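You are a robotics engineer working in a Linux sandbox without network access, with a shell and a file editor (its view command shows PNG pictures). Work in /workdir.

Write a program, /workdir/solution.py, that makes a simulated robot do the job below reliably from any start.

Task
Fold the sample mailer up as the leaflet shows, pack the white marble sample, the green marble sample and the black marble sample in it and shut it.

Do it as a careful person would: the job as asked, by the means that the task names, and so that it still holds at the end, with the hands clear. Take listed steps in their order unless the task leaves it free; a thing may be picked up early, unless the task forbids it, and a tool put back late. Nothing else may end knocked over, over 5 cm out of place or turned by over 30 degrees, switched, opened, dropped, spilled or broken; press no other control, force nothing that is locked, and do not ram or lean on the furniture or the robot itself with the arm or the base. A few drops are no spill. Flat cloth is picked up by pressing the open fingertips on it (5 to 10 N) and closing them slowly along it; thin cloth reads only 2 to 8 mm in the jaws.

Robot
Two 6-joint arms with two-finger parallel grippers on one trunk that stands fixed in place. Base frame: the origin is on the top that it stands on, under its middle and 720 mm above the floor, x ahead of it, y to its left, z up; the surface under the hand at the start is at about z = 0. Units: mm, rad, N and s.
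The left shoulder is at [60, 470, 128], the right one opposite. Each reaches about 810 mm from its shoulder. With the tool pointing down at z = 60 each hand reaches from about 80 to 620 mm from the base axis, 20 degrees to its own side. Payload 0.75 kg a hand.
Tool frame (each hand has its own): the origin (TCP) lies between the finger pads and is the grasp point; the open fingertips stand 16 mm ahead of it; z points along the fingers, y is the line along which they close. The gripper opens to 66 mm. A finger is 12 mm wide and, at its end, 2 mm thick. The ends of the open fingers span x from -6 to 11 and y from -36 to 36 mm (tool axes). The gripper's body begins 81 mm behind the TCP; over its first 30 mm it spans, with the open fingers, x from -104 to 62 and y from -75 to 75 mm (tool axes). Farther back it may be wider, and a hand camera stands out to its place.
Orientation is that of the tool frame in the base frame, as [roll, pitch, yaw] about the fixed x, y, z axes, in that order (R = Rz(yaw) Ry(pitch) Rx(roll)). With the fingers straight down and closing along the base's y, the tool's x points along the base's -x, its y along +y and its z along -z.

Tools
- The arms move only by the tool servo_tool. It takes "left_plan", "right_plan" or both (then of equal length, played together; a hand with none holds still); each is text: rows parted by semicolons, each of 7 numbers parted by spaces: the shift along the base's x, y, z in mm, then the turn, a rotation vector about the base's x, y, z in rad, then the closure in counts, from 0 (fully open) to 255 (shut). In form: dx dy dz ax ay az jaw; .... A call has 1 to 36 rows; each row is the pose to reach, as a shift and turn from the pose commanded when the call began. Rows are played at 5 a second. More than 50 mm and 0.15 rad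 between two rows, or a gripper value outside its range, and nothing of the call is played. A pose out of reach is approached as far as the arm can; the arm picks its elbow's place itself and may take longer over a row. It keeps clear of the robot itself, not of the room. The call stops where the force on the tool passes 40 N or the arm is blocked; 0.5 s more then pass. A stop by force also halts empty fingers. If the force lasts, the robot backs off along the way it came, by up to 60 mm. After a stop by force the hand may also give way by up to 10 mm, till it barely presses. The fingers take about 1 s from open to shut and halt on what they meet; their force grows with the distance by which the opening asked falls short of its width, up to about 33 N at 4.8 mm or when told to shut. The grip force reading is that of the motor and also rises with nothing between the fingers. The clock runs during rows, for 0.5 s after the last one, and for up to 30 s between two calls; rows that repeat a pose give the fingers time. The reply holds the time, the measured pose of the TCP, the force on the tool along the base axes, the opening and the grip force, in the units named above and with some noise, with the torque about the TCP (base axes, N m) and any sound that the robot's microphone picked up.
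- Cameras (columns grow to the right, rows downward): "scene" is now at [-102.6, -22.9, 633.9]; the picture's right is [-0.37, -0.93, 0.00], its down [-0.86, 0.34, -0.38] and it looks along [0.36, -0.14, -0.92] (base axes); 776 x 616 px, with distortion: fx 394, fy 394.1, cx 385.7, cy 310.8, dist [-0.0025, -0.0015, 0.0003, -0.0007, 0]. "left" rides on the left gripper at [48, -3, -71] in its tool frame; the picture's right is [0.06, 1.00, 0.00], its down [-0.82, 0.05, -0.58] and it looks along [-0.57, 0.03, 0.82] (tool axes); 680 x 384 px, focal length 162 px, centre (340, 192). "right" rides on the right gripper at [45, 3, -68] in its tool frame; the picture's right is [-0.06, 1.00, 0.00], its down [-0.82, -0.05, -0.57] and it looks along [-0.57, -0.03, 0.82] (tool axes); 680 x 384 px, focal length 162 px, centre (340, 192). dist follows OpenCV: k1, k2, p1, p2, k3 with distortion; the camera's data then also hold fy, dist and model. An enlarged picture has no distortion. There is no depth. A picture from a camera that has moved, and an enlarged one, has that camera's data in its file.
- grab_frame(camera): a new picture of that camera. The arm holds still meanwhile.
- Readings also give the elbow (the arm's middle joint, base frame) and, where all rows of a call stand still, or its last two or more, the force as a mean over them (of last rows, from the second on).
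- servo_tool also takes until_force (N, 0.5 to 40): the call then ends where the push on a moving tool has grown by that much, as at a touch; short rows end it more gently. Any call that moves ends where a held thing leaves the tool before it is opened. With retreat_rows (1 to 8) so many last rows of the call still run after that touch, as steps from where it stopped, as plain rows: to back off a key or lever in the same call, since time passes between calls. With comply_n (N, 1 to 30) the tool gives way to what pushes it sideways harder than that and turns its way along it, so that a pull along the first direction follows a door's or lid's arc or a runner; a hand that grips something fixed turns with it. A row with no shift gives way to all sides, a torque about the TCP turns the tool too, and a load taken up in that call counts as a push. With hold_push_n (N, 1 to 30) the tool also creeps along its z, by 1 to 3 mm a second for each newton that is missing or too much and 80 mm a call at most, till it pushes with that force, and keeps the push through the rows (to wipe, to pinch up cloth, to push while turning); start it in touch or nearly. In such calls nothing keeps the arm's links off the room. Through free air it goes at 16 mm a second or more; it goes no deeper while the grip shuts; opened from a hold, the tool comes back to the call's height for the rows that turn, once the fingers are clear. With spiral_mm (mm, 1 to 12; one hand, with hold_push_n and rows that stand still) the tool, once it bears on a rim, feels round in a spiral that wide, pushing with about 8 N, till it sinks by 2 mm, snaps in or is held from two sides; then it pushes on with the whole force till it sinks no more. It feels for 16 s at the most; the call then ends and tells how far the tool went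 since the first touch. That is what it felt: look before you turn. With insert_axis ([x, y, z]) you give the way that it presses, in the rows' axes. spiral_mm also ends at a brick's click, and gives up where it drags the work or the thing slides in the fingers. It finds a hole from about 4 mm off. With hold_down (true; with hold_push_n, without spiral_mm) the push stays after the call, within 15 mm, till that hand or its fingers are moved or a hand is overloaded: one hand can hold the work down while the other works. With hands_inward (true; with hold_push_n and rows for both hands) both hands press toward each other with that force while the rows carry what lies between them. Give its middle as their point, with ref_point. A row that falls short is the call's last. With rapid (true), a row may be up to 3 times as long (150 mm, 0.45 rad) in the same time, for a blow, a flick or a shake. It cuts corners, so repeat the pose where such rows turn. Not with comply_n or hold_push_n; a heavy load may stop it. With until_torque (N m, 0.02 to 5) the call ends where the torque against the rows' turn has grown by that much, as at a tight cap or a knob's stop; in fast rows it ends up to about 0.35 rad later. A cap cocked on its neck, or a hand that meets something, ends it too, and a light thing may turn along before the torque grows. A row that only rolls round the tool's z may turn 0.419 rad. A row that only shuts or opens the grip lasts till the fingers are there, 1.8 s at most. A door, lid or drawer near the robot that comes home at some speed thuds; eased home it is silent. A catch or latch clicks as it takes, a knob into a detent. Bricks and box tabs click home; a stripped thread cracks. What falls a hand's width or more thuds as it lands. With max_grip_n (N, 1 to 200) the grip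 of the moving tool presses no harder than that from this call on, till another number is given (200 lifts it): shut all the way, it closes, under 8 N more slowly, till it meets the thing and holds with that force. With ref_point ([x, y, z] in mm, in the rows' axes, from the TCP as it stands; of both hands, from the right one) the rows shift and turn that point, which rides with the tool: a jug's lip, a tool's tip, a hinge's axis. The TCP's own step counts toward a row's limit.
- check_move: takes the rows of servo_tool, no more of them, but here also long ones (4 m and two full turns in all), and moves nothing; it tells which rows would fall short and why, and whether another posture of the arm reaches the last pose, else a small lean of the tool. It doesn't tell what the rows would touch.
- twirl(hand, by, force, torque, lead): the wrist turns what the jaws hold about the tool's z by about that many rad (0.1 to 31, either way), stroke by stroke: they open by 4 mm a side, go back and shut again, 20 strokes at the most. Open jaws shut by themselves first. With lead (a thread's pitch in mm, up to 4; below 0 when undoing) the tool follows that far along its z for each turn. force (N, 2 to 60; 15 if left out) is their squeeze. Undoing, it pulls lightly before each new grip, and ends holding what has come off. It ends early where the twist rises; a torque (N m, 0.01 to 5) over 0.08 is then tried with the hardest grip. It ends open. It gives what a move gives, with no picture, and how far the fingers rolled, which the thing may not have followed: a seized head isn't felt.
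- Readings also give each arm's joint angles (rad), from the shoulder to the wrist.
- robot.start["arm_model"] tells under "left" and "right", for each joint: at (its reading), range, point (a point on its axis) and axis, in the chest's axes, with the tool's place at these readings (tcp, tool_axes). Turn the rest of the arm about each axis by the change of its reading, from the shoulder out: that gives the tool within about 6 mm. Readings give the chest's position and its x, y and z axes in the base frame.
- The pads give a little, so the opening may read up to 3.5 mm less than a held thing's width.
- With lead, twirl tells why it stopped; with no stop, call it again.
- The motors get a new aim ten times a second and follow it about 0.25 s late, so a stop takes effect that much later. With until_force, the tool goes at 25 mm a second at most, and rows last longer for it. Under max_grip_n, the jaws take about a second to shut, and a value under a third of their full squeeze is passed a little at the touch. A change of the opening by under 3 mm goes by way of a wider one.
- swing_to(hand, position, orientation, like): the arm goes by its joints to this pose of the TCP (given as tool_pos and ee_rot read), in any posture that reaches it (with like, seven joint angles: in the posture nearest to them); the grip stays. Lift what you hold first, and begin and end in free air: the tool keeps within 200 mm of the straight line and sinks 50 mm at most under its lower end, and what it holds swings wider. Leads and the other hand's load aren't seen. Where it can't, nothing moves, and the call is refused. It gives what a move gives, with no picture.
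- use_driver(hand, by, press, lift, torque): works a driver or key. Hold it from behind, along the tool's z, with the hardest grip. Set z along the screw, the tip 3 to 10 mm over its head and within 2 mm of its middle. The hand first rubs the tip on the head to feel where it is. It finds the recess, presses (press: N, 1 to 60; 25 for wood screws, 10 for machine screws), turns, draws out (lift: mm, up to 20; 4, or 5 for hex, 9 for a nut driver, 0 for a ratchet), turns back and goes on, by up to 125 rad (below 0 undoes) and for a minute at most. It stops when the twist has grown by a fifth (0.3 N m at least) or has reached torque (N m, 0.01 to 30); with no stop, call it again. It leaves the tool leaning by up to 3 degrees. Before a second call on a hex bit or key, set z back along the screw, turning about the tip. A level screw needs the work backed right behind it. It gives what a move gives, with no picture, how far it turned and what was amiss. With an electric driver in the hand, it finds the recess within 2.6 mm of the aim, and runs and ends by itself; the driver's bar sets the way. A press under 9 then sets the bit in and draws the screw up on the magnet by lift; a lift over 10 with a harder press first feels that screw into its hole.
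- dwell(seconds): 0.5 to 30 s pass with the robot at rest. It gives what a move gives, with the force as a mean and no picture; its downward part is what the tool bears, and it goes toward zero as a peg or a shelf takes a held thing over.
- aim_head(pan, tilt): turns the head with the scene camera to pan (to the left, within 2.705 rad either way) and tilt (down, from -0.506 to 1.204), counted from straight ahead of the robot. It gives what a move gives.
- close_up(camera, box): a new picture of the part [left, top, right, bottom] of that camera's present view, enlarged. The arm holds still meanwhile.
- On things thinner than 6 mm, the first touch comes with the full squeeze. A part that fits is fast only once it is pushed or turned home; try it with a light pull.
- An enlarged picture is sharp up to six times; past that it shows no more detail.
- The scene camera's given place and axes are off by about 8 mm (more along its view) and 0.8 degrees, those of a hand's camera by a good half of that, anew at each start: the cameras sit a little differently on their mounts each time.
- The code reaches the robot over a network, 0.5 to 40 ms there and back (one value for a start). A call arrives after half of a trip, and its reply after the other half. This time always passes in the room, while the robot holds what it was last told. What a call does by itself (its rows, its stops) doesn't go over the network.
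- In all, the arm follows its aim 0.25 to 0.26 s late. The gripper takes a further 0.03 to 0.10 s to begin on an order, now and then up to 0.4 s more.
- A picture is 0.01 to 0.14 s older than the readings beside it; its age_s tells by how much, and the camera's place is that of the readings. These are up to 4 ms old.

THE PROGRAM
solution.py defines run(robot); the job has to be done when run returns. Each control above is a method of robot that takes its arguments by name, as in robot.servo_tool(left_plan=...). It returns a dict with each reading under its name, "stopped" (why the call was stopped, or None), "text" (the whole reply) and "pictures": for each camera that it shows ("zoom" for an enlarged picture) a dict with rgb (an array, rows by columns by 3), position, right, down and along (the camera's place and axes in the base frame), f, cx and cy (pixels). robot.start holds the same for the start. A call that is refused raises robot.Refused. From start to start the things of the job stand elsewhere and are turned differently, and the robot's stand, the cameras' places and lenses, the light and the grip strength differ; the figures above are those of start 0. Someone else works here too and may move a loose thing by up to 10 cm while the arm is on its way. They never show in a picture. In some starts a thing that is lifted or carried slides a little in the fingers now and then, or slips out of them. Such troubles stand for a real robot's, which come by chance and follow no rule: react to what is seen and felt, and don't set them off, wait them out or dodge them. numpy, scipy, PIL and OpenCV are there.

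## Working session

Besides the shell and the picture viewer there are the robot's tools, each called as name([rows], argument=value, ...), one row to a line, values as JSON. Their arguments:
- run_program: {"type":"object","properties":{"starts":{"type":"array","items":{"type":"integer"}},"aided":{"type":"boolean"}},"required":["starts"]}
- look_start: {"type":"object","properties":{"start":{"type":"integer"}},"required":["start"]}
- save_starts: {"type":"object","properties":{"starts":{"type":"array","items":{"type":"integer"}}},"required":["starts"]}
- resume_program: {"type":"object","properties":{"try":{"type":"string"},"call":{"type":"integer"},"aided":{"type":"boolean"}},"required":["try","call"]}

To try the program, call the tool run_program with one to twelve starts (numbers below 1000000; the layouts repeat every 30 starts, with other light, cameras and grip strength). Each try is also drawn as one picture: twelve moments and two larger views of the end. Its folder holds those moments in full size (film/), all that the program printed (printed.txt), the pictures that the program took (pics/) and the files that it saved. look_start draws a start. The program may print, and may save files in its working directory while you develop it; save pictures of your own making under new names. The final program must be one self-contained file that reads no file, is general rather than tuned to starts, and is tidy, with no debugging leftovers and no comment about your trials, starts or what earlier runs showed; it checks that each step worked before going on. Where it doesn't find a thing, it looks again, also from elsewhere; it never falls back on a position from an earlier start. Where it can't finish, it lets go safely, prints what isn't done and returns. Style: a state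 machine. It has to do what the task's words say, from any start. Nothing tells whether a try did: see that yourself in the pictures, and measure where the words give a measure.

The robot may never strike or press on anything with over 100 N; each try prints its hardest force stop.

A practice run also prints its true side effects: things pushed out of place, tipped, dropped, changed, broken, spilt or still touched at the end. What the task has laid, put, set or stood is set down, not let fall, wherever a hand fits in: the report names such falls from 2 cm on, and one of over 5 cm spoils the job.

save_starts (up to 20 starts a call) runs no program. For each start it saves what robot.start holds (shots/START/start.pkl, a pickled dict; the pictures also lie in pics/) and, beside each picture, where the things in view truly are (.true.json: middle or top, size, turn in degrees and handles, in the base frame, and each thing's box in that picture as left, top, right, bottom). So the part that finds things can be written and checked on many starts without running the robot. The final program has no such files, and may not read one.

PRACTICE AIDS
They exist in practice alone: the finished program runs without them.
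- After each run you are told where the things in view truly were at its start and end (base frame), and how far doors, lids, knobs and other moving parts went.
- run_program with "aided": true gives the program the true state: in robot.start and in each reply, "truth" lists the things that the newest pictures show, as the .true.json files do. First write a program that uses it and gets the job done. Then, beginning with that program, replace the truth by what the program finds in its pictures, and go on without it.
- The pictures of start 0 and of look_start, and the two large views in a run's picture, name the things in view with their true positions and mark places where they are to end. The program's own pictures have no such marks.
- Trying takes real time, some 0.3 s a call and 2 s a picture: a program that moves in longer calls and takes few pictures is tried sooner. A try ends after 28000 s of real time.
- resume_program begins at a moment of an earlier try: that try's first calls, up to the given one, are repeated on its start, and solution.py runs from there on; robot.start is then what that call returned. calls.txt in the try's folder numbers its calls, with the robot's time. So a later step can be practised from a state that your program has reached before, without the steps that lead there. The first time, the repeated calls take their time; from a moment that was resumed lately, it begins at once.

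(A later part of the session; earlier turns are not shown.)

```bash
cd /workdir; cat dev/b_vision.py dev/c_model.py
```

```text
# ---------------------------------------------------------------- the mailer's shape

CARD = 3.
WALL_U, WALL_V, LID_U, TUCK_U = 56.6, 88.3, 114.6, 224.2
EAR_V, WING_V, TOP_V, INNER_V, EDGE_V, FRONT_U = 85., 77., 146.3, 153.3, 210.5, -114.8
EAR = [(112.3, 85.8), (110.4, 113.4), (96.7, 138.4), (63.5, 138.4), (59.6, 134.3), (59.6, 85.8)]
WING = [(217.3, 77.8), (200.3, 126.6), (163.7, 126.6), (148, 117), (138, 109.5), (129, 101.5), (122.5, 93),
        (118.5, 85), (117, 77.8)]
TUCK = [(275.3, 50.5), (273.5, 58.8), (268.8, 66), (261, 71), (252.5, 72.7), (TUCK_U, 72.7)]
INNER = [(53.5, INNER_V), (50.3, EDGE_V), (40.7, EDGE_V), (39, 213.3), (20.5, 213.3), (18.8, EDGE_V)]
FRONT = [(FRONT_U, 85.8), (FRONT_U, 10.8), (-109.5, 9.3), (-105.6, 5.4)]


def mirror_u(points):
    return [(-u, v) for u, v in points[::-1]]


def mirror_v(points):
    return [(u, -v) for u, v in points[::-1]]


def both_v(points):
    return points + mirror_v(points)


SIDE_FLAP = [(WALL_U, WALL_V), (58, 95), (58, 147.8), (53.8, 147.8)] + INNER
OUTLINE = np.array(both_v(TUCK + [(TUCK_U, 77.8)] + WING + [(LID_U, 77.8), (LID_U, 85.8)] + EAR + SIDE_FLAP
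                          + mirror_u(SIDE_FLAP) + mirror_u(EAR) + FRONT))
SLOTS = [np.array([(a, c), (a, d), (b, d), (b, c)]) for a, b in ((17.8, 41.7), (-41.7, -17.8))
         for c, d in ((80, 84.7), (-84.7, -80))]


def rim(polygon, spacing, shortest=9., outward=1):
    """Points along a polygon's sides, with the sides' outward normals."""
    polygon = np.asarray(polygon, float)
    following = np.roll(polygon, -1, 0)
    sense = outward * np.sign(np.sum(polygon[:, 0] * following[:, 1] - polygon[:, 1] * following[:, 0]))
    points, normals = [], []
    for a, b in zip(polygon, following):
        length = norm(b - a)
        if length >= shortest:
            along, count = (b - a) / length, max(1, int((length - 3) / spacing))
            points += [a + along * (1.5 + (k + .5) / count * (length - 3)) for k in range(count)]
            normals += [sense * vec(along[1], -along[0])] * count
    return np.array(points), np.array(normals)


def flat_edges():
    """Points and normals of the edges at which the flat blank shows against the table."""
    points, normals = rim(OUTLINE, 4)
    seen = (np.abs(np.abs(points[:, 0]) - 58.8) > 2) | (np.abs(points[:, 1]) > 140)
    parts = [(points[seen], normals[seen])] + [rim(slot, 4, 4, -1) for slot in SLOTS]
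    points, normals = (np.vstack(part) for part in zip(*parts))
    return np.c_[points, np.full(len(points), CARD)], np.c_[normals, np.zeros(len(points))]


FLAT_EDGES = flat_edges()


# ---------------------------------------------------------------- pictures

class View:
    """A picture with the lens and the place of its camera."""

    def __init__(self, picture, at=None, axes=None):
        self.picture, self.rgb = picture, picture['rgb']
        self.at = vec(*picture['position']) if at is None else at
        if axes is None:
            axes = Rotation.from_matrix(np.array([picture['right'], picture['down'], picture['along']]).T).as_matrix()
        self.axes = axes
        self.focal = vec(picture['f'], picture.get('fy', picture['f']))
        self.centre = vec(picture['cx'], picture['cy'])

    def pixels(self, points):
        seen = (np.asarray(points, float) - self.at) @ self.axes
        flat = seen[..., :2] / np.maximum(seen[..., 2:], 1e-3)
        if self.picture.get('dist') is not None:
            k1, k2, p1, p2, k3 = self.picture['dist']
            a, b, r = flat[..., :1], flat[..., 1:], np.minimum((flat ** 2).sum(-1, keepdims=True), 2.5)
            flat = flat * (1 + k1 * r + k2 * r ** 2 + k3 * r ** 3) + np.concatenate(
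                [2 * p1 * a * b + p2 * (r + 2 * a * a), p1 * (r + 2 * b * b) + 2 * p2 * a * b], -1)
        return flat * self.focal + self.centre

    def inside(self, pixels, margin=3):
        return ((pixels > margin) & (pixels < vec(*self.rgb.shape[1::-1]) - margin)).all(-1)

    def moved(self, step):
        """The same picture from a camera shifted (mm) and turned (mrad) by the step."""
        return View(self.picture, self.at + step[:3], turn(step[3:] * 1e-3) @ self.axes)

    def carried(self, old, new):
        """The same picture from a camera that stands to the new frame as this one does to the old."""
        return View(self.picture, new.world(old.local(self.at)), new.axes @ old.axes.T @ self.axes)


def sample(image, pixels):
    """The image's values at the pixels."""
    pixels = np.asarray(pixels, np.float32)
    grid = pixels.reshape(-1, pixels.shape[-2], 2) - .5
    values = cv2.remap(image, grid[..., 0], grid[..., 1], cv2.INTER_LINEAR, borderMode=cv2.BORDER_REPLICATE)
    return values.reshape(pixels.shape[:-1] + image.shape[2:])


def cardness(rgb):
    """High on the card, lower on the wooden table."""
    colours = rgb.astype(np.float32)
    return cv2.GaussianBlur(1.3 * colours[..., 1] - colours[..., 2], (0, 0), .7)


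def edge_normals(view, points, normals, tangents):
    """Where edge points lie in the picture, with the edges' directions and outward normals there."""
    pixels = view.pixels(points)
    along = view.pixels(points + .5 * tangents) - pixels
    along /= np.linalg.norm(along, axis=1)[:, None] + 1e-9
    across = np.c_[along[:, 1], -along[:, 0]]
    across *= np.sign(((view.pixels(points + .5 * normals) - pixels) * across).sum(1) + 1e-12)[:, None]
    return pixels, along, across


def peaks(response, offsets, reach):
    """For each row, the offset and the height of the strongest response near the middle."""
    best = np.clip((response * np.exp(-.5 * (offsets / (.9 * reach)) ** 2)).argmax(1), 1, len(offsets) - 2)
    before, top, after = (response[np.arange(len(best)), best + k] for k in (-1, 0, 1))
    fine = np.clip(.5 * (before - after) / np.minimum(before - 2 * top + after, -1e-6), -1, 1)
    return offsets[best] + .5 * fine, top


def place_camera(view, blank, reaches=(22, 12, 6, 3, 2, 2)):
    """Fit a camera's place to the flat blank's edges. Returns the view and how many edge points agree."""
    points, normals = blank.world(FLAT_EDGES[0]), FLAT_EDGES[1] @ blank.axes.T
    image = cardness(view.rgb)
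    bright = view.rgb.max(-1)
    hidden = cv2.dilate((bright < .42 * np.percentile(bright, 90)).astype(np.uint8), np.ones((5, 5))).astype(np.float32)
    for reach in reaches:
        pixels, along, across = edge_normals(view, points, normals, np.cross(normals, [0, 0, 1.]))
        offsets = np.arange(-reach - 1, reach + 1.01, .5)
        line = pixels[:, None] + offsets[:, None] * across[:, None]
        profile = sum(sample(image, line + k * along[:, None]) for k in (-1, 0, 1)) / 3
        offset, height = peaks(profile[:, :-4] - profile[:, 4:], offsets[2:-2], reach)
        found = pixels + offset[:, None] * across
        good = (view.inside(pixels) & ((points - view.at) @ view.axes[:, 2] > 20) & (height > 5)
                & (sample(hidden, found) < .01))
        if good.sum() < 20:
            return view, 0
        for k in range(6):
            now = view.pixels(points[good])
            miss = ((found[good] - now) * across[good]).sum(1)
            slopes = np.stack([((view.moved(.01 * unit).pixels(points[good]) - now) * across[good]).sum(1) / .01
                               for unit in np.eye(6)], 1)
            scale = max(.35, reach / 4 * .75 ** k)
            weighted = slopes.T / (1 + (miss / scale) ** 2) ** (2 if k else 1)
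            view = view.moved(np.linalg.solve(weighted @ slopes + 1e-3 * scale ** 2 * np.eye(6), weighted @ miss))
    return view, int((np.abs(miss) < .7).sum())


def level_camera(view, blank, reaches):
    """Fit height and tilt of the camera, and the blank's place, taking the camera's x, y and heading as given."""
    fitted, agree = place_camera(view, blank, reaches)
    yaw = np.degrees(turn_of(view.axes @ fitted.axes.T)[2])
    old, new = Frame(*fitted.at[:2]), Frame(*view.at[:2], yaw)
    return fitted.carried(old, new), Frame(*new.world(old.local(blank.origin))[:2], blank.yaw + yaw), agree


def hand_view(arm, picture):
    """A hand camera's picture at the camera's calibrated place."""
    given = View(picture)
    at, axes = (given.at - arm.read_at) @ arm.read_axes, arm.read_axes.T @ given.axes
    return View(picture, arm.at + arm.axes @ (at + arm.mount[:3] - vec(0, 0, TIP_AHEAD)),
                arm.axes @ turn(arm.mount[3:]) @ axes)


def sighting(arm, given, fitted):
    """The linear equations that one located picture gives for joint errors, arm shift and camera mount."""
    at, axes, jacobian = arm.forward(arm.joints)
    jacobian[:3] += np.cross(jacobian[3:].T, given.at - at).T
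    zero = np.zeros((3, 3))
    slopes = np.hstack([jacobian, np.vstack([np.eye(3), zero]), np.block([[axes, zero], [zero, axes]])])
    weights = vec(1, 1, 1, 200, 200, 200)
    return slopes * weights[:, None], np.r_[fitted.at - given.at, turn_of(fitted.axes @ given.axes.T)] * weights


def calibrate(arm, sightings):
    """Solve the sightings for the arm's errors. Returns the typical miss in mm."""
    slopes, seen = (np.concatenate(part) for part in zip(*sightings))
    spread = vec(.02, .02, .02, .03, .03, .03, 10, 10, 1.5, 3, 3, 3, .006, .006, .006)
    weights = np.ones(len(seen))
    for _ in range(6):
        weighted = slopes.T * weights
        errors = np.linalg.solve(weighted @ slopes + np.diag(.5 / spread ** 2), weighted @ seen)
        miss = seen - slopes @ errors
        weights = 1 / (1 + (miss / 1.2) ** 2)
    arm.joint_error, arm.shift, arm.mount = errors[:6], errors[6:9], errors[9:]
    arm.correct()
    return 1.48 * float(np.median(np.abs(miss)))


# ---------------------------------------------------------------- the mailer, folded any way

def panel_table():
    """For each panel: its parent, a point of its crease, the way it points when flat, and its outline."""
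    panels = {
        'base': (None, (0, 0), (1, 0), both_v([(WALL_U, WALL_V), (-WALL_U, WALL_V)])),
        'front': ('base', (-WALL_U, 0), (-1, 0), both_v([(-WALL_U, 85.8)] + FRONT)),
        'back': ('base', (WALL_U, 0), (1, 0), both_v([(LID_U, 85.8), (WALL_U, 85.8)])),
        'lid': ('back', (LID_U, 0), (1, 0), both_v([(TUCK_U, 77.8), (LID_U, 77.8)])),
        'tuck': ('lid', (TUCK_U, 0), (1, 0), both_v(TUCK))}
    for hand, side in SIDE.items():
        for name, parent, crease, outline in (
                ('front ear', 'front', EAR_V, mirror_u(EAR)), ('back ear', 'back', EAR_V, EAR),
                ('wing', 'lid', WING_V, WING),
                ('outer', 'base', WALL_V, [(58, WALL_V), (58, TOP_V), (-58, TOP_V), (-58, WALL_V)]),
                ('top', hand + ' outer', TOP_V, [(54, TOP_V), (54, INNER_V), (-54, INNER_V), (-54, TOP_V)]),
                ('inner', hand + ' top', INNER_V, INNER + mirror_u(INNER))):
            panels[hand + ' ' + name] = parent, (0, side * crease), (0, side), [(u, side * v) for u, v in outline]
    return panels


PANELS = panel_table()
NAMES = list(PANELS)
LAYOUT_CORNER = vec(-130, -230)


def layout_map():
    """The flat blank at a pixel a millimetre, each panel marked with its number, the rest with -1."""
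    labels = np.full((460, 420), -1, np.int32)
    for number, (*_, outline) in enumerate(PANELS.values()):
        cv2.fillPoly(labels, [np.round((np.array(outline) - LAYOUT_CORNER) * 8).astype(np.int32)], number, shift=3)
    return labels


LAYOUT = layout_map()


def panel_at(points):
    cells = np.clip(np.round(points[..., :2] - LAYOUT_CORNER), 0, (419, 459)).astype(int)
    return LAYOUT[cells[..., 1], cells[..., 0]]


def edge_table():
    """Points along all edges, with their outward normals, their panels and the panels beyond them."""
    parts = []
    for number, (*_, outline) in enumerate(PANELS.values()):
        points, normals = rim(outline, 4, 8)
        parts.append((points, normals, np.full(len(points), number), panel_at(points + 1.3 * normals)))
    for slot in SLOTS:
        points, normals = rim(slot, 4, 4, -1)
        parts.append((points, normals, np.zeros(len(points), int), np.full(len(points), -1)))
    points, normals, owners, beyond = (np.concatenate(part) for part in zip(*parts))
    beyond[beyond == owners] = -1
    return np.c_[points, np.full(len(points), CARD / 2)], np.c_[normals, np.zeros(len(points))], owners, beyond


EDGE_POINTS, EDGE_NORMALS, EDGE_OWNERS, EDGE_BEYOND = edge_table()


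class Mailer:
    """The mailer's place and the angles of its creases."""

    def __init__(self, frame, angles=None):
        self.frame, self.angles = frame, dict(angles or dict.fromkeys(NAMES[1:], 0.))

    def bent(self, changes):
        return Mailer(self.frame, {**self.angles, **changes})

    def placing(self):
        """For each panel the rotation and the offset that take its flat points to the table's frame."""
        placed = {'base': (self.frame.axes, self.frame.origin)}
        for name, (parent, crease, way, _) in PANELS.items():
            if parent:
                axes, offset = placed[parent]
                step, pivot = turn(np.radians(self.angles[name]) * vec(way[1], -way[0], 0)), vec(*crease, CARD / 2)
                placed[name] = axes @ step, axes @ (pivot - step @ pivot) + offset
        return tuple(np.array(part) for part in zip(*placed.values()))

    def first_hit(self, eye, points):
        """The panel that the ray to each point meets first (-1 for none), and how far before the point."""
        axes, offsets = self.placing()
        eyes = np.einsum('pij,pi->pj', axes, eye - offsets)[:, None]
        rays = (points - eye) @ axes
        share = (CARD / 2 - eyes[..., 2]) / np.where(np.abs(rays[..., 2]) < 1e-6, 1e-6, rays[..., 2])
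        hit = (panel_at(eyes + share[..., None] * rays) == np.arange(len(axes))[:, None]) & (share > 0)
        share = np.where(hit, share, np.inf)
        return np.where(hit.any(0), share.argmin(0), -1), (1 - share.min(0)) * np.linalg.norm(points - eye, axis=1)

    def edges(self, eye):
        """All edge points on the face turned to the eye, with their normals and tangents."""
        axes, offsets = (part[EDGE_OWNERS] for part in self.placing())
        points = np.einsum('nij,nj->ni', axes, EDGE_POINTS) + offsets
        normals = np.einsum('nij,nj->ni', axes, EDGE_NORMALS)
        faces = axes[:, :, 2] * np.sign(((eye - points) * axes[:, :, 2]).sum(1))[:, None]
        return points + CARD / 2 * faces, normals, np.cross(normals, faces), faces

    def in_sight(self, eye):
        """Which edge points the mailer itself does not hide, and which of them stand against the table."""
        points, normals, _, faces = self.edges(eye)
        points = points - CARD / 2 * faces
        panel, before = self.first_hit(eye, points - 2 * normals)
        seen = (panel == EDGE_OWNERS) | (before < 1)
        panel, before = self.first_hit(eye, points + 4 * normals)
        return seen & (before < 8), panel < 0


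def track_flat(view, mailer, reaches=(14, 7, 3, 2)):
    """Fit the mailer's place to the edges that lie on the table. Returns it and how many points agree."""
    image = cardness(view.rgb)
    for reach in reaches:
        points, normals, tangents, _ = mailer.edges(view.at)
        seen, alone = mailer.in_sight(view.at)
        use = seen & (alone | (np.arange(len(seen)) >= len(seen) - 48)) & (EDGE_BEYOND < 0) & (points[:, 2] < 4)
        points, normals, tangents = points[use], normals[use], tangents[use]
        pixels, along, across = edge_normals(view, points, normals, tangents)
        offsets = np.arange(-reach - 1, reach + 1.01, .5)
        line = pixels[:, None] + offsets[:, None] * across[:, None]
        profile = sum(sample(image, line + k * along[:, None]) for k in (-1, 0, 1)) / 3
        offset, height = peaks(profile[:, :-4] - profile[:, 4:], offsets[2:-2], reach)
        good = view.inside(pixels) & (height > 5)
        found, local, frame = (pixels + offset[:, None] * across)[good], mailer.frame.local(points[good]), mailer.frame
        for k in range(6):
            now = view.pixels(frame.world(local))
            miss = ((found - now) * across[good]).sum(1)
            slopes = np.stack([((view.pixels(frame.moved(.01 * unit).world(local)) - now) * across[good]).sum(1) / .01
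                               for unit in np.eye(3)], 1)
            scale = max(.5, reach / 3 * .75 ** k)
            weighted = slopes.T / (1 + (miss / scale) ** 2) ** (2 if k else 1)
            frame = frame.moved(np.linalg.solve(weighted @ slopes + 1e-3 * np.eye(3), weighted @ miss))
        mailer = Mailer(frame, mailer.angles)
    return mailer, int((np.abs(miss) < 1).sum())
```

```bash
cd /workdir; cat dev/dbg.py dev/x_prep.py dev/x_fold.py dev/e9.py dev/e10.py dev/dry.py dev/mk.sh dev/L
```

```text
# ---- dev only
import pickle, json, time, os
np.set_printoptions(precision=1, suppress=True, linewidth=220)
_log = open('log.txt', 'a')
def log(*a): print('#%d' % Body.n, *a, file=_log, flush=True)
Body.n = 0; Body.truth = None
_call = Body.call
def _c(s, control, **k):
    r = _call(s, control, **k); Body.n += 1
    if r.get('truth'): Body.truth = r['truth']
    if control in ('servo_tool', 'swing_to', 'dwell'):
        odd = [l for l in r['text'].split('\n') if not l.startswith(('time_s', 'left_', 'right_', 'left joints', 'right joints', 'chest', 'head', 'stops so far'))]
        if odd: log('!!', ' | '.join(odd)[:260])
    return r
Body.call = _c
def show(b, h, tag='', F=None):
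    a = b.arms[h]; F = F or Frame()
    log(tag, h[0], 'aim', F.local(a.goal.at), 'err', (a.at - a.goal.at) @ F.axes, 'F', a.force @ F.axes, 'gap', a.gap)
def angles():
    return {''.join(w[0] for w in t['name'].split()[2:]): t['now'] for t in Body.truth or [] if 'now' in t and 'mailer' in t['name']}
def tbox():
    M = [t for t in Body.truth if t['name'] == 'sample mailer']
    return Frame(*M[0]['centre'][:2], M[0]['yaw'] + 90) if M else None
def mark(job, name):
    b = job.body; r = b.robot; b.robot = None
    pickle.dump((Body.n, _plain(job)), open('mark_%s.pkl' % name, 'wb')); b.robot = r; log('MARK', name)
def _plain(o):
    if type(o).__name__ in ('Job', 'Body', 'Arm', 'Pose', 'Frame', 'View', 'Mailer', 'Sample', 'Table'): return ('@', type(o).__name__, _plain(o.__dict__))
    if isinstance(o, dict): return {k: _plain(v) for k, v in o.items()}
    if isinstance(o, list): return [_plain(v) for v in o]
    return o
def _rich(o):
    if isinstance(o, tuple) and len(o) == 3 and isinstance(o[0], str) and o[0] == '@':
        x = object.__new__(globals()[o[1]]); x.__dict__.update(_rich(o[2])); return x
    if isinstance(o, dict): return {k: _rich(v) for k, v in o.items()}
    if isinstance(o, list): return [_rich(v) for v in o]
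    return o
def restore(robot, run, name):
    import glob
    Body.n, j = pickle.load(open(glob.glob('/workdir/runs/%s_*/mark_%s.pkl' % (run, name))[0], 'rb')); j = _rich(j); j.body.robot = robot
    return j
def snap(job, tag='', half=125, at=(20, 0, 40)):
    b = job.body; u, v = job.scene.pixels(job.box.world(at)); hh = half * 616 / 776
    u = min(max(u, half), 775 - half); v = min(max(v, hh), 615 - hh)
    p = b.call('close_up', camera='scene', box=[int(u - half), int(v - hh), int(u + half), int(v + hh)])['pictures']['zoom']
    cv2.imwrite('z%03d.png' % Body.n, p['rgb'][:, :, ::-1]); d = angles(); M = [t for t in Body.truth or [] if t['name'] == 'sample mailer']
    pickle.dump((_plain(View(p, job.scene.at, job.scene.axes)), _plain(job.box), Body.truth, {h: (a.at, a.axes, a.gap) for h, a in b.arms.items()}), open('z%03d.pkl' % Body.n, 'wb'))
    log(tag, [(*m['centre'], m['yaw'] + 90, m['tilt']) for m in M], ' '.join('%s=%.0f' % kv for kv in sorted(d.items()) if abs(kv[1]) > .5))
    return d
_play = Body.play
def _p(s, rows, options):
    d = _play(s, rows, options)
    with open('loads.pkl', 'ab') as f:
        for h, a in s.arms.items():
            if d and not a.unsure:
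                q = a.inverse(a.read_at, a.read_axes, a.joints); qc = a.inverse(*a.told, q); _, R, Jm = a.forward(q)
                pickle.dump(dict(n=Body.n, h=h, moved=h in rows, q=q, qc=qc, head=a.heading.copy(), push=a.goal.push, F=a.force, tau=-(Jm[:3].T @ a.force * 1e-3 + Jm[3:].T @ a.torque), err=a.at - a.goal.at, J=Jm, R=R), f)
    return d
Body.play = _p
_read = Arm.read
def _r(s, reply): s.torque = vec(*reply[s.hand + '_ft_torque']); _read(s, reply)
Arm.read = _r
class Job: pass
HOME={'left':Pose((230,400,200),DOWN),'right':Pose((280,-420,230),DOWN)}
def side_axes(hand,lean,toward,roll):
    return leaning(lean,toward,roll) if hand=='left' else leaning(lean,-toward,180-roll)
def zoomed(j,F,pts,pad=12):
    px=j.scene.pixels(F.world(pts)); lo,hi=px.min(0)-pad,px.max(0)+pad; c=(lo+hi)/2; half=max((hi-lo)[0]/2,(hi-lo)[1]/2*776/616); hh=half*616/776
    c=np.clip(c,[half,hh],[775-half,615-hh])
    p=j.body.call('close_up',camera='scene',box=[int(c[0]-half),int(c[1]-hh),int(c[0]+half),int(c[1]+hh)])['pictures']['zoom']
    return View(p,j.scene.at,j.scene.axes)
GRIPS=[(u,s*v,0) for u,v in [(0,182),(0,117),(-30,55),(30,55),(85,60),(-85,60),(150,50),(195,50),(178,100),(250,40),(85,112),(-85,112)] for s in (1,-1)]
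def reach_ok(a,P):
    d=P[...,:2]-a.points[0][:2]; r=np.linalg.norm(d,axis=-1); t=np.clip((-a.points[0][:2]*d).sum(-1)/r**2,0,1)
    return (r>230)&(r<570)&(np.linalg.norm(a.points[0][:2]+t[...,None]*d,axis=-1)>105)&(np.linalg.norm(P[...,:2],axis=-1)>135)
def drag(j,goal):
    b=j.body; B=j.box; d=vec(goal.x-B.x,goal.y-B.y,wrap(goal.yaw-B.yaw)); way=[B.moved(d*k) for k in np.linspace(0,1,5)]
    P=np.array([F.world(GRIPS) for F in way]); ok={h:np.flatnonzero(reach_ok(b.arms[h],P).all(0)) for h in HANDS}
    pairs=[((P[:,l,1]-P[:,r,1]).min(),l,r) for l in ok['left'] for r in ok['right']]; pairs=[p for p in pairs if p[0]>190]
    if pairs and abs(d[2])>1: _,l,r=min(pairs,key=lambda p:abs(p[0]-260)); G={'left':l,'right':r}
    else: G={'right':min(ok['right'],key=lambda k:norm(vec(*GRIPS[k])-[40,0,0]))}
    log('grips',{h:GRIPS[k] for h,k in G.items()})
    b.travel(height=60,**{h:Pose(P[0,k]+[0,0,12],DOWN,SHUT) for h,k in G.items()})
    t=b.touch_down(*G); n=1+int(max(norm(P[-1,k]-P[0,k]) for k in G.values())/35)
    for i in range(1,n+1):
        if not b.bear(9,**{h:B.moved(d*i/n).world(GRIPS[k]) for h,k in G.items()}): break
        log(' '.join('%s%s'%(h[0],b.arms[h].force) for h in G))
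    b.move(**{h:Pose(b.arms[h].goal.at) for h in G})
    for h in G: b.arms[h].bias[:]=0
    b.travel(height=60,**{h:HOME[h] for h in G})
def prep(robot):
    j=Job(); b=j.body=Body(robot)
    for h in HANDS: b.swing(h,HOME[h].at,DOWN)
    b.call('aim_head',pan=0,tilt=1.1); j.scene=View(b.picture('scene')); j.box=tbox()
    S=sorted([t for t in Body.truth if t['name']=='marble sample'],key=lambda t:t['centre'][0])
    for t,spot in zip(S,[(30,270),(90,270),(150,275)]):
        R=rot_z(wrap(t['yaw']+45,180)-45)@DOWN; P=vec(*t['centre'][:2],0); R2=rot_z(-90)@DOWN
        b.travel(left=Pose(P+[0,0,50],R,OPEN)); b.move(step=12,left=[Pose(P+[0,0,3])])
        b.move(left=Pose(gap=0),linger=3)
        b.travel(height=60,left=Pose((*spot,30),R2)); b.move(step=12,left=Pose((*spot,2))); b.move(left=Pose(gap=50),linger=3); b.move(left=Pose((*spot,80)))
    b.travel(left=HOME['left'])
    goal=Frame(180,-20,40)
    drag(j,Frame(90,-110,j.box.yaw))
    for it in range(3):
        b.picture('scene'); B=j.box=tbox(); log('box',B.x,B.y,B.yaw)
        if norm(B.origin-goal.origin)<10 and abs(B.yaw-goal.yaw)<4: break
        drag(j,goal)
    v=zoomed(j,j.box,np.c_[OUTLINE,0*OUTLINE[:,0]],20); v,j.box,n=level_camera(v,j.box,(40,22,12,6,3,2,2))
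    log('scene',n,v.at-j.scene.at,np.degrees(turn_of(v.axes@j.scene.axes.T)),j.box.x,j.box.y,j.box.yaw); j.scene=View(j.scene.picture,v.at,v.axes)
    for h in HANDS:
        a=b.arms[h]; Ss=[]; s=SIDE[h]
        for (x,y,z),lean,toward,roll in CAL:
            b.move(**{h:b.route(h,Frame(j.box.x,j.box.y),Pose((x,s*y,z),side_axes(h,lean,toward,roll),OPEN),0)},step=45,turn_step=7,linger=1)
            p=b.picture(h); guess=hand_view(a,p); v,n=place_camera(guess,j.box)
            if n>70: Ss.append(sighting(a,View(p),v)); m=calibrate(a,Ss); a.goal=Pose(a.at,a.axes,OPEN)
        log(h,len(Ss),m,a.joint_error*1e3,a.shift,a.mount[:3],a.mount[3:]*1e3)
        b.travel(height=90,**{h:HOME[h]})
    mark(j,'cal'); return j
CAL=[((40,110,90),0,-90,-90),((30,20,70),5,-90,-10),((-20,30,70),40,-90,0),((110,60,70),35,-150,30),((60,30,90),30,-90,-90),
     ((10,20,70),35,-30,-130),((70,20,70),40,-90,-180),((110,10,90),10,0,-150),((50,130,60),40,-90,-30)]
def hold(j,h,P,axes,force=15,z=CARD):
    b=j.body; a=b.arms[h]; lean=np.degrees(np.arccos(-axes[2,2])); P=vec(*P,z+2.5*sin(lean))
    b.travel(j.box,70,**{h:Pose(P+[0,0,8],axes,SHUT)}); b.move(j.box,step=3,**{h:[Pose(P),Pose(P,push=(0,0,-force))]},linger=1); show(b,h,'hold',j.box)
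def finger(at,axes,gap):
    """Pose centre that puts the lower finger's inner corner at the point."""
    y=axes[:,1]*np.sign(axes[2,1]); return np.asarray(at,float)+gap/2*y
ABBR={'fw':'front','bw':'back','l':'lid','tf':'tuck'}
for h in HANDS: ABBR.update({h[0]+k:h+' '+v for k,v in dict(fe='front ear',be='back ear',lw='wing',ow='outer',wt='top',iw='inner').items()})
def relook(j,tag='',half=170,at=(20,0,40),guess=None):
    d=snap(j,tag,half,at); v=_rich(pickle.load(open('z%03d.pkl'%Body.n,'rb'))[0])
    if not hasattr(j,'ang'): j.ang=dict.fromkeys(NAMES[1:],0.)
    j.ang.update({ABBR[k]:x for k,x in d.items()}); T=tbox()
    F=Frame(T.x-10.3,T.y+5.8,T.yaw+.2) if T else guess or j.box
    m,n=track_flat(v,Mailer(F,j.ang))
    j.box=m.frame if n>50 and norm(m.frame.origin-F.origin)<(3 if T else 20) else F
    log('   box %.1f %.1f %.1f n=%d (fit-truth %s %.1f)'%(j.box.x,j.box.y,j.box.yaw,n,(m.frame.origin-F.origin)[:2],m.frame.yaw-F.yaw)); return d
def slide_to(j,goal):
    for it in range(3):
        if norm(j.box.origin-goal.origin)<8 and abs(j.box.yaw-goal.yaw)<3: break
        drag(j,goal); relook(j,'slid',220,(60,0,0),goal)
def lift_edge(j,h,hinge,toward,L,upto,lean=40,roll=0,gap=30,N=5,T=3,steps=None,dbg=True):
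    """hinge: point of the crease in line with the finger; toward: heading from the edge to the crease."""
    b=j.body; R=leaning(lean,toward,roll); d=vec(cos(toward),sin(toward),0); Z=vec(0,0,1); H=vec(*hinge,1.6)
    def P(r,t,N=0,T=0):
        out=-d*cos(t)+Z*sin(t); up=d*sin(t)+Z*cos(t)
        return Pose(finger(H+r*out,R,gap),R,gap,push=-N*out+T*up)
    b.travel(j.box,60,**{h:Pose(P(L+9,0).at+[0,0,8],R,gap)})
    b.move(j.box,step=3,**{h:[P(L+9,0,0,-3),P(L,0,0,-3),P(L,0,N,-3)]},linger=1); show(b,h,'edge',j.box)
    t0=0
    for t in steps or [upto]:
        b.move(j.box,step=4,**{h:[P(L,x,N,T*min(1,x/12+.01)) for x in np.linspace(t0,t,2+int((t-t0)/8))[1:]]}); t0=t
        if dbg: show(b,h,t,j.box); log('      hold',b.arms[OTHER[h]].force,b.arms[OTHER[h]].at); snap(j,'',70,H-L/2*d)
    b.move(j.box,step=6,**{h:[P(L,upto),P(L+12,upto)]})
def unhold(j,h,up=25):
    b=j.body; a=b.arms[h]; b.move(**{h:[Pose(a.goal.at),Pose(a.goal.at+[0,0,6]),Pose(a.goal.at+[0,0,10]-up*vec(*a.axes[:2,2],0)/max(norm(a.axes[:2,2]),.2))]})
def note(*a): log(*a)
def expect(j,**k):
    if not hasattr(j,'mailer'): j.mailer=Mailer(j.box)
    j.mailer=Mailer(j.box,j.mailer.angles).bent({ABBR[n]:v for n,v in k.items()})
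def run(robot):
    j=restore(robot,'021','A'); b=j.body; expect(j)
    for h in HANDS: b.swing(h,HOME[h].at,DOWN)
    hold(j,'right',(170,-20),leaning(35,45,180),12)
    lift_edge(j,'left',(TUCK_U,0),180,51.1,62,steps=[10,35,62],T=3,gap=20)
    unhold(j,'right'); relook(j,'tuck',200,(60,0,40)); mark(j,'tuck'); expect(j,tf=30)
    hold(j,'right',(-30,-10),leaning(45,55,180),14)
    h='left'; R=leaning(46,180,0)
    def P(r,t,T=0,lean=46+6*0,off=0): return Pose(vec(WALL_U+r*cos(t),0,2.5+r*sin(t))+off*vec(sin(t),0,-cos(t)),leaning(lean,180,0),0,push=(-T*sin(t),0,T*cos(t)))
    b.travel(j.box,40,left=Pose((285,0,6),R,0))
    for t,p in [(0,P(200,0)),(10,P(198,10,1)),(20,P(196,20,1)),(32,P(193,32,1)),(45,P(175,43,1,50,off=3)),(62,P(150,58,1,55,off=3)),(75,P(120,75,1.5,55,off=3)),(90,P(110,90,1.5,50,off=3)),(105,P(110,105,1.5,45,off=3)),(120,P(110,120,1.5,40,off=3))]:
        expect(j,bw=t); b.move(j.box,step=8,left=p); show(b,h,t,j.box); snap(j,'hold %s'%b.arms['right'].force,150,(60,0,60))
    mark(j,'b120'); unhold(j,'right',150); snap(j,'',150,(60,0,60))
    for t,p in [(135,P(110,135,1.5,30,off=3)),(150,P(110,150,1.5,20,off=3)),(156,P(110,156,3,20,off=3))]:
        expect(j,bw=t); b.move(j.box,step=8,left=p); show(b,h,t,j.box); snap(j,'',150,(60,0,60))
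    b.call('dwell',seconds=5); snap(j,'',150,(60,0,60))
    for t in (140,120,100,85,75): expect(j,bw=max(t,90)); b.move(j.box,step=15,left=P(110,t,0,50-max(t-90,0)/2,off=3))
    b.travel(j.box,120,left=Pose((150,200,120))); b.travel(height=120,right=HOME['right']); relook(j,'back',200,(60,0,40)); mark(j,'back')
def run(robot):
    j=restore(robot,'021','A'); b=j.body; rng=np.random.default_rng(1)
    for h in HANDS: b.swing(h,HOME[h].at,DOWN)
    for h,P,lean,toward,roll,gap in [('left',(420,200),40,220,0,20),('left',(420,200),45,220,0,66),('left',(170,205),0,-90,0,0),('left',(170,215),25,-120,0,30),('left',(420,10),45,-70,0,0),('left',(420,10),30,-100,-60,0),
            ('right',(240,-250),40,90,180,30),('right',(240,-250),50,90,180,66),('right',(380,-70),0,90,180,0),('right',(380,-70),35,80,180,0),('right',(60,-130),40,40,180,20),('right',(380,-70),20,120,-90,0)]:
        a=b.arms[h]; R=leaning(lean,toward,roll); z0=gap/2*sin(lean)*abs(cos(roll))
        b.travel(height=70,**{h:Pose((*P,z0+25),R,gap)})
        for d in((0,0,-10),(8,0,0),(-8,0,0),(0,8,0),(0,-8,0),(0,0,5),(0,0,-10)): b.move(step=5,**{h:Pose(a.goal.at+d)})
        t=b.touch_down(h,force=5); a.bias[:]=0; log(h,lean,gap,t,'z %.1f'%(a.at[2]-z0),a.force); p=a.at.copy(); o=[]
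        for F in((0,0,-4),(0,0,-10),(0,0,-16),(4,0,-16),(-4,0,-16),(0,4,-16),(0,-4,-16),(0,0,-16),(0,0,-6)):
            if not b.move(linger=1,**{h:Pose(p,push=F)}): break
            o.append(a.force+F)
        log('   ',np.array(o)[[0,1,2,7,8]].round().astype(int).tolist() if len(o)==9 else o,a.at-p)
        b.move(**{h:[Pose(p),Pose(p+[0,0,20])]})
        if (h,lean)==('left',30): b.travel(height=70,left=HOME['left'])
"""usage: dry.py  -- runs solution.py's run() on a kinematic stand-in and reports limits and clearances."""
import os,sys
os.makedirs('/tmp/dry',exist_ok=True); os.chdir('/tmp/dry')
exec(open('/workdir/solution.py').read())
from scipy.spatial import cKDTree
def cuboid(x,y,z,d=7):
    g=np.stack(np.meshgrid(*[np.linspace(a,b,2+int(abs(b-a)/d)) for a,b in(x,y,z)],indexing='ij'),-1)
    m=np.ones(g.shape[:3],bool); m[1:-1,1:-1,1:-1]=False; return g[m]
BODY=np.vstack([cuboid((-30,30),(-75,75),(-127,-97)),cuboid((30,62),(-20,20),(-125,-87)),cuboid((-104,-30),(-25,25),(-140,-97)),cuboid((-32,32),(-32,32),(-250,-127),12)])
def fingers(gap):
    P=[(x*(6+5*min(s,65)/65),k*(gap/2+y*(2+.5*min(s,65))),-s) for s in np.arange(0,97,4.) for x in(-1,0,1) for y in(0,.33,.66,1) for k in(-1,1)]
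    return np.array(P)
def cloud(a): return [a.at+P@a.axes.T for P in (fingers(a.goal.gap),BODY)]
def links(a):
    q=a.joints; axes,off=np.eye(3),np.zeros(3); pts=[]
    for p,s,x in zip(a.points,a.shafts,q-a.zero):
        pts.append(axes@p+off); st=turn(s*x); off=axes@(p-st@p)+off; axes=axes@st
    return np.linspace(pts[2],pts[4],12)
GRID=np.stack(np.meshgrid(np.arange(-118,278,3.),np.arange(-215,216,3.)),-1).reshape(-1,2); LAB=panel_at(GRID); GRID=np.c_[GRID,np.full(len(GRID),1.5)][LAB>=0]; LAB=LAB[LAB>=0]
class Dry: job=None; quiet=False
def report(b,h,st):
    a=b.arms[h]; F,B=cloud(a); o=b.arms[OTHER[h]]; O=np.vstack(cloud(o)); A=np.vstack([F,B])
    d={'hand':cKDTree(O).query(A)[0].min(),'pole':min(np.linalg.norm(A[:,:2],axis=1).min(),np.linalg.norm(links(a)[:,:2],axis=1).min()-30)-25,'table':B[:,2].min(),
       'arm':cKDTree(links(o)).query(np.vstack([A,links(a)]))[0].min()-35}
    j=Dry.job
    if j is not None and hasattr(j,'mailer'):
        ax,of=j.mailer.placing(); P=np.einsum('nij,nj->ni',ax[LAB],GRID)+of[LAB]; up=P[:,2]>5
        if up.any():
            for nm,C in(('body',B),('fing',F)):
                x=cKDTree(C).query(P[up])[0]
                for k in set(LAB[up][x<12]): d[nm+':'+NAMES[k]]=x[LAB[up]==k].min()-1.5
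    for k,v in d.items(): st[k]=min(st.get(k,1e9),v)
    st.setdefault('q',[]).append(a.joints.copy())
def play(s,rows,options):
    S={h:{} for h in rows}
    for k in range(len(next(iter(rows.values())))):
        for h in rows:
            a=s.arms[h]; p=rows[h][k]; q=a.joints
            for f in(.34,.67,1): q=a.joints_for(a.goal.toward(p,f),q)
            a.joints=q; a.read_at,a.read_axes,_=a.forward(q); a.correct(); a.goal=p; a.gap=p.gap; a.force=-p.push; a.unsure=False
            if norm(a.at-p.at)>1: S[h]['MISS']=norm(a.at-p.at)
        for h in rows: report(s,h,S[h])
    for h,st in S.items():
        Q=np.array(st.pop('q')); a=s.arms[h]; m=np.minimum(Q-a.range[:,0],a.range[:,1]-Q).min(0)
        bad=['j%d lim %.2f'%(i+1,m[i]) for i in range(6) if m[i]<.2]+(['j5 %.2f'%np.abs(Q[:,4]).min()] if np.abs(Q[:,4]).min()<.25 else [])
        bad+=['%s %.0f'%kv for kv in st.items() if kv[1]<(12 if ':' in kv[0] or kv[0]=='table' else 25) or kv[0]=='MISS']
        if bad or not Dry.quiet: print('  ',h[0],(Dry.job.box.local(a.at) if Dry.job else a.at).round(),'q456',Q[-1,3:].round(1),' '.join(bad))
    return True
def swing(s,h,at,axes,like=None):
    a=s.arms[h]; q=vec(np.arctan2(at[1]-a.points[0][1],at[0]-60),0,1.5,0,1.5,0) if like is None else like
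    p=Pose(at,axes,a.goal.gap); a.joints=a.joints_for(p,q); a.read_at,a.read_axes,_=a.forward(a.joints); a.correct(); a.goal=p
Body.play=play; Body.swing=swing; Body.settle=lambda s,*h,**k:None; Body.call=lambda s,*a,**k:{}; Body.touch_down=lambda s,*a,**k:True
_restore=restore
def restore(*a): Dry.job=_restore(*a); return Dry.job
def mark(*a): pass
def show(*a): pass
def snap(j,tag='',*a): return {}
def relook(j,tag='',*a,**k): return {}
def log(*a): pass
def note(*a): print(*a)
Dry.quiet='-v' not in sys.argv
run(None)
#!/bin/bash
cd /workdir/dev; cat "$@" > ../solution.py
#!/bin/bash
d=$(ls -d /workdir/runs/* | tail -1); echo $d; tail -n ${1:-60} $d/log.txt | cut -c1-${2:-200}; tail -n 6 $d/printed.txt | cut -c1-200
```

View /workdir/start0/pics/000_scene.png

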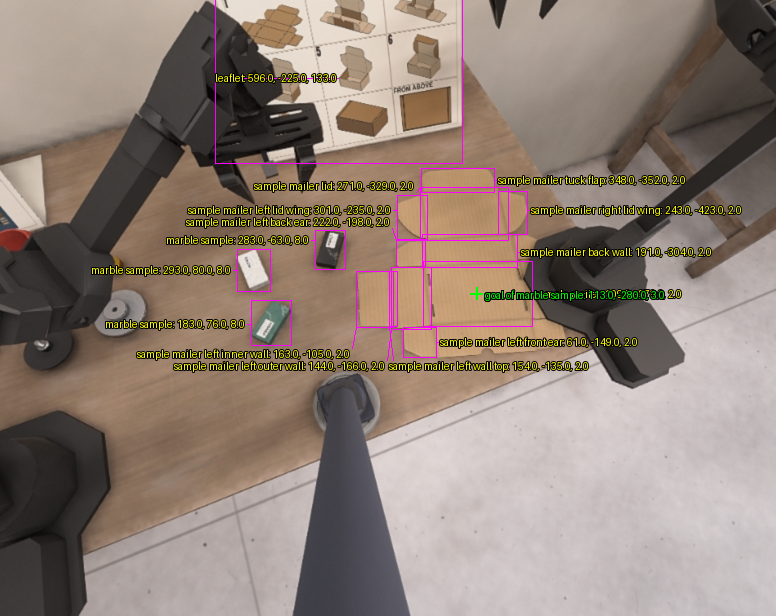

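```bash
cd /workdir; ls runs; ls view; ls runs/023*/ runs/022*/; cat runs/023*/log.txt | cut -c1-200 | tail -50; ls shots | wc -l
```

```text
003_start29
004_start3
005_start26
006_start26
007_start26
007_start33
007_start5
008_start28
009_start28
010_start28
011_start28
012_start28
013_start28
014_start18
014_start28
015_start28
016_start29
017_start29
018_start29
019_start29
020_start29
021_start29
022_start29
023_start29
a.png
m0.png
m1.png
m2.png
rect.png
runs/022_start29/:
calls.txt
film
film.png
loads.pkl
log.txt
mark_b120.pkl
mark_wing.pkl
pics
printed.txt
solution.py
z212.pkl
z212.png
z214.pkl
z214.png
z216.pkl
z216.png
z218.pkl
z218.png
z220.pkl
z220.png
z223.pkl
z223.png
z230.pkl
z230.png
z232.pkl
z232.png
z234.pkl
z234.png
z236.pkl
z236.png
z238.pkl
z238.png
z240.pkl
z240.png
z242.pkl
z242.png
z244.pkl
z244.png
z246.pkl
z246.png

runs/023_start29/:
calls.txt
film
film.png
loads.pkl
log.txt
mark_b120.pkl
mark_back.pkl
mark_tuck.pkl
pics
printed.txt
solution.py
z213.pkl
z213.png
z215.pkl
z215.png
z217.pkl
z217.png
z220.pkl
z220.png
z227.pkl
z227.png
z229.pkl
z229.png
z231.pkl
z231.png
z233.pkl
z233.png
z235.pkl
z235.png
z237.pkl
z237.png
z239.pkl
z239.png
z241.pkl
z241.png
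z243.pkl
z243.png
z245.pkl
z245.png
z247.pkl
z247.png
z249.pkl
z249.png
z251.pkl
z251.png
z253.pkl
z253.png
z255.pkl
z255.png
z266.pkl
z266.png
#207 hold r aim [170.  -20.    4.4] err [-0.5 -0.  -1.2] F [-0.6 -1.2 22.8] gap 0.0
#211 edge l aim [267.6  -0.    8. ] err [0.5 0.1 3.2] F [ 5.4 -0.5  1.9] gap 20.4
#212 10 l aim [266.9   0.   16.9] err [ 0.3 -0.3  1.5] F [ 5.5 -0.4 -2.7] gap 21.1
#212       hold [-0.2  0.1 20.3] [319.1  75.9   3.2]
#213  [(187.0, -22.0, 2.0, 39.0, 0)] tf=6
#214 35 l aim [258.4   0.   37.3] err [-21.2   0.4   0.5] F [ 2.9 -3.1 -0.3] gap 20.5
#214       hold [ 0.   0.8 20.3] [319.1  75.9   3.2]
#215  [(187.0, -22.0, 2.0, 39.0, 0)] 
#216 62 l aim [240.5  -0.   53.1] err [-16.6   1.4  -3.8] F [ 1.5 -3.8 -1.5] gap 20.5
#216       hold [-0.5  0.2 21. ] [319.1  75.9   3.2]
#217  [(187.0, -22.0, 2.0, 39.0, 0)] 
#220 tuck [(187.0, -22.0, 2.0, 39.0, 0)] 
#220    box 175.6 -16.7 39.5 n=213 (fit-truth [-1.1 -0.5] 0.3)
#220 MARK tuck
#224 hold r aim [-30.  -10.    4.8] err [-1.4 -1.7 -2. ] F [ 6.2  4.2 14.6] gap 0.0
#226 0 l aim [256.6   0.    2.5] err [20.2  0.4  2.1] F [ 8.5 -3.1  0.2] gap 0.1
#227 hold [ 2.   3.8 18.7] [(187.0, -22.0, 2.0, 39.0, 0)] 
#228 10 l aim [251.6   0.   36.9] err [21.4  1.   2.7] F [ 7.5  0.1 -1.1] gap 0.1
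#229 hold [ 1.   3.  18.6] [(186.0, -23.0, 2.0, 39.0, 0)] bw=4 l=6 tf=2
#230 20 l aim [240.8   0.   69.5] err [22.4  1.5  3.2] F [ 6.8  2.  -0.6] gap 0.1
#231 hold [-0.3  0.  21.4] [(186.0, -23.0, 2.0, 39.0, 0)] bw=8 l=12 tf=5
#232 32 l aim [220.3  -0.  104.8] err [20.6  0.7  3.9] F [6.9 2.9 1.4] gap 0.1
#233 hold [ 0.8  1.  21.6] [(186.0, -23.0, 2.0, 39.0, 0)] bw=6 l=30 tf=8
#234 45 l aim [186.6   0.  119.7] err [23.7 -0.  13.7] F [10.   3.9 10.2] gap 0.1
#235 hold [-0.5 -0.7 22.1] [(186.0, -23.0, 2.0, 39.0, 0)] l=51 tf=8
#236 62 l aim [138.6  -0.  128.1] err [ 1.6 -0.3 10.8] F [3.  0.1 4. ] gap 0.1
#237 hold [ 0.6  2.3 20.3] [(186.0, -24.0, 2.0, 39.0, 0)] l=58 tf=71
#238 75 l aim [ 90.6   0.  117.6] err [-1.7 -0.5  6.2] F [ 1.7 -3.6  1.3] gap 0.1
#239 hold [ 1.3  2.8 18.7] [(186.0, -24.0, 2.0, 39.0, 0)] l=76 tf=92
#240 90 l aim [ 59.6   0.  112.5] err [-2.8  0.2  4.8] F [ 1.1 -0.8 -0.1] gap 0.1
#241 hold [ 0.4  3.2 18.7] [(186.0, -24.0, 2.0, 39.0, 0)] bw=2 l=88 tf=88
#242 105 l aim [ 31.   -0.  109.5] err [-2.6  0.4  3. ] F [ 0.9 -0.8 -0.2] gap 0.1
#243 hold [ 0.8  2.6 19. ] [(186.0, -24.0, 2.0, 39.0, 0)] bw=3 l=100 tf=77
#244 120 l aim [ 4.2 -0.  99.3] err [-2.8  0.7  0.2] F [0.8 2.4 1.2] gap 0.1
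#245 hold [ 1.7  3.5 18.7] [(186.0, -24.0, 2.0, 39.0, 0)] bw=4 l=106 tf=72
#245 MARK b120
#247  [(187.0, -22.0, 2.0, 38.0, 0)] bw=3 l=105 tf=72
#248 135 l aim [-19.1  -0.   82.4] err [-2.1  0.6 -0.9] F [2.  3.3 0.5] gap 0.1
#249  [(183.0, -26.0, 2.0, 38.0, 0)] bw=1 l=93 tf=56
#250 150 l aim [-37.2   0.   60.1] err [-0.1  1.1 -1. ] F [1.8 3.4 0.4] gap 0.1
#251  [(178.0, -30.0, 2.0, 39.0, 0)] bw=3 l=101 tf=56
#252 156 l aim [-42.7   0.   50. ] err [-5.3  2.   0.9] F [ 0.4 -1.5  5.9] gap 0.1
#253  [(177.0, -30.0, 2.0, 39.0, 0)] l=109 tf=63
#255  [(177.0, -29.0, 2.0, 39.0, 0)] l=109 tf=66
#266 back [(175.0, -29.0, 2.0, 38.0, 0)] l=49 tf=45
#266    box 163.8 -23.9 39.0 n=182 (fit-truth [-0.9 -0.7] 0.8)
#266 MARK back
30
```

```bash
cd /workdir; sed -i "s/('right',(60,-130),40,40,180,20)/('right',(60,-130),40,40,0,20)/" dev/e10.py; dev/mk.sh a_base.py b_vision.py c_model.py dbg.py x_prep.py x_fold.py e10.py; python3 dev/dry.py; cat dev/kp2.py dev/mont.py
```

```text
exec(open('dev/lib1.py').read())
L,M=pickle.load(open('runs/015_start28/kp.pkl','rb')); K=Kin(M['left'],A(0,0,128))
X=[];Y=[]
for l in L:
    if np.linalg.norm(l['cp']-l['p'])<.01: continue
    p,R,Jm=K.fk(l['q']); qc=K.ik(p+l['cp']-l['p'],l['cR']@l['R'].T@R,l['q']); e=(qc-l['q'])*1e3
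    tau=-(Jm[:3].T@l['F']*1e-3+Jm[3:].T@l['T'])
    X.append(e);Y.append(tau); print(str(l['t']).ljust(14),e,np.round(tau,2).tolist(),np.round(p-l['p'],1))
X=np.array(X);Y=np.array(Y)
for j in range(6): print(j,np.round(np.polyfit(X[:,j]*1e-3,Y[:,j],1),2),np.corrcoef(X[:,j],Y[:,j])[0,1].round(2))
import sys,glob,cv2,numpy as np
# usage: mont.py cols scale files...
cols=int(sys.argv[1]); sc=float(sys.argv[2]); ims=[]
for f in sys.argv[3:]:
    im=cv2.imread(f)
    if ims and 0: pass
    im=cv2.resize(im,None,fx=sc,fy=sc,interpolation=cv2.INTER_AREA)
    cv2.putText(im,f.split('/')[-1][:-4],(4,16),0,.55,(0,0,255),2); ims.append(im)
H=max(i.shape[0] for i in ims);W=max(i.shape[1] for i in ims)
ims=[cv2.copyMakeBorder(i,0,H-i.shape[0],0,W-i.shape[1],0) for i in ims]
while len(ims)%cols: ims.append(ims[0]*0)
cv2.imwrite('/workdir/view/a.png',np.vstack([np.hstack(ims[k:k+cols]) for k in range(0,len(ims),cols)]))
```

resume_program(try="021_start29", call=201, aided=true)

```text
start 29: the program ran to its end; ended at 596 s after 273 calls; force stops 0; side effects: none; picture: runs/024_start29/film.png
truly, at the start (base frame, mm): sample mailer middle [56.0, -273.0, 2.0], turned -98.0 degrees; marble sample middle [264.0, -22.0, 8.0], turned -92.0 degrees; sample mailer inside top [60.0, -274.0, 3.0], turned -98.0 degrees; marble sample middle [400.0, -10.0, 8.0], turned -176.0 degrees; marble sample middle [221.0, 112.0, 8.0], turned -149.0 degrees; tumbler barrel middle [415.0, 425.0, 50.0], turned -90.0 degrees; thumb nut middle [395.0, 315.0, 8.0], turned 90.0 degrees; barrel lid middle [295.0, 315.0, 13.0], turned -90.0 degrees; tumbler frame middle [365.0, 663.0, 48.0], turned -90.0 degrees; leaflet middle [628.0, 640.0, 133.0], turned -90.0 degrees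; sample mailer tuck flap middle [303.0, -308.0, 2.0], turned to -0.0 degrees (shut 90.0, open 0.0); leaflet middle [510.0, -277.0, 133.0], turned -85.0 degrees; sample mailer right lid wing middle [211.0, -394.0, 2.0], turned to 0.0 degrees (shut 90.0, open 0.0); sample mailer lid middle [223.0, -297.0, 2.0], turned to -0.0 degrees (shut 90.0, open 0.0); sample mailer right back ear middle [124.0, -394.0, 2.0], turned to 0.0 degrees (shut 90.0, open 0.0); sample mailer back wall middle [140.0, -285.0, 2.0], turned to -0.0 degrees (shut 90.0, open 0.0)
truly, at the end (base frame, mm): sample mailer middle [187.0, -22.0, 2.0], turned -51.0 degrees; marble sample middle [93.0, 268.0, 8.0], turned -91.0 degrees; sample mailer inside top [190.0, -19.0, 3.0], turned -51.0 degrees; marble sample middle [152.0, 277.0, 8.0], turned 90.0 degrees; marble sample middle [33.0, 275.0, 8.0], turned 90.0 degrees; sample mailer right back ear middle [322.0, -55.0, 2.0], turned to 0.4 degrees (shut 90.0, open 0.0); sample mailer right lid wing middle [382.0, 8.0, 2.0], turned to -0.0 degrees (shut 90.0, open 0.0); sample mailer right inner wall middle [301.0, -163.0, 2.0], turned to 0.2 degrees (shut 90.0, open 0.0); sample mailer right wall top middle [281.0, -139.0, 2.0], turned to -0.2 degrees (shut 90.0, open 0.0); sample mailer right outer wall middle [261.0, -113.0, 2.0], turned to 0.0 degrees (shut 90.0, open 0.0); sample mailer back wall middle [254.0, 32.0, 2.0], turned to 0.0 degrees (shut 90.0, open 0.0); sample mailer lid middle [320.0, 84.0, 2.0], turned to -0.2 degrees (shut 90.0, open 0.0); sample mailer right front ear middle [190.0, -160.0, 2.0], turned to 0.0 degrees (shut 90.0, open 0.0); sample mailer tuck flap middle [382.0, 135.0, 2.0], turned to 0.3 degrees (shut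 90.0, open 0.0); barrel lid middle [295.0, 315.0, 13.0], turned -90.0 degrees; leaflet middle [540.0, -282.0, 133.0], turned -92.0 degrees
truly, parts that move: sample mailer tuck flap turns from 90 (shut) to 0 (open) degrees: -0 at the start, -0 to 0.3 on the way, 0.3 at the end; sample mailer right lid wing turns from 90 (shut) to 0 (open) degrees: 0 at the start, -0.6 to 0.3 on the way, -0 at the end; sample mailer lid turns from 90 (shut) to 0 (open) degrees: -0 at the start, -0.6 to -0 on the way, -0.2 at the end; sample mailer right back ear turns from 90 (shut) to 0 (open) degrees: 0 at the start, 0 to 0.4 on the way, 0.4 at the end; sample mailer back wall turns from 90 (shut) to 0 (open) degrees: -0 at the start, -0 to -0 on the way, 0 at the end; sample mailer left lid wing turns from 90 (shut) to 0 (open) degrees: 0.2 at the start, 0.2 to 0.2 on the way, 0.2 at the end; sample mailer left back ear turns from 90 (shut) to 0 (open) degrees: 0.2 at the start, 0.2 to 0.2 on the way, 0.2 at the end; sample mailer right inner wall turns from 90 (shut) to 0 (open) degrees: 0.2 at the start, 0.2 to 0.2 on the way, 0.2 at the end
```

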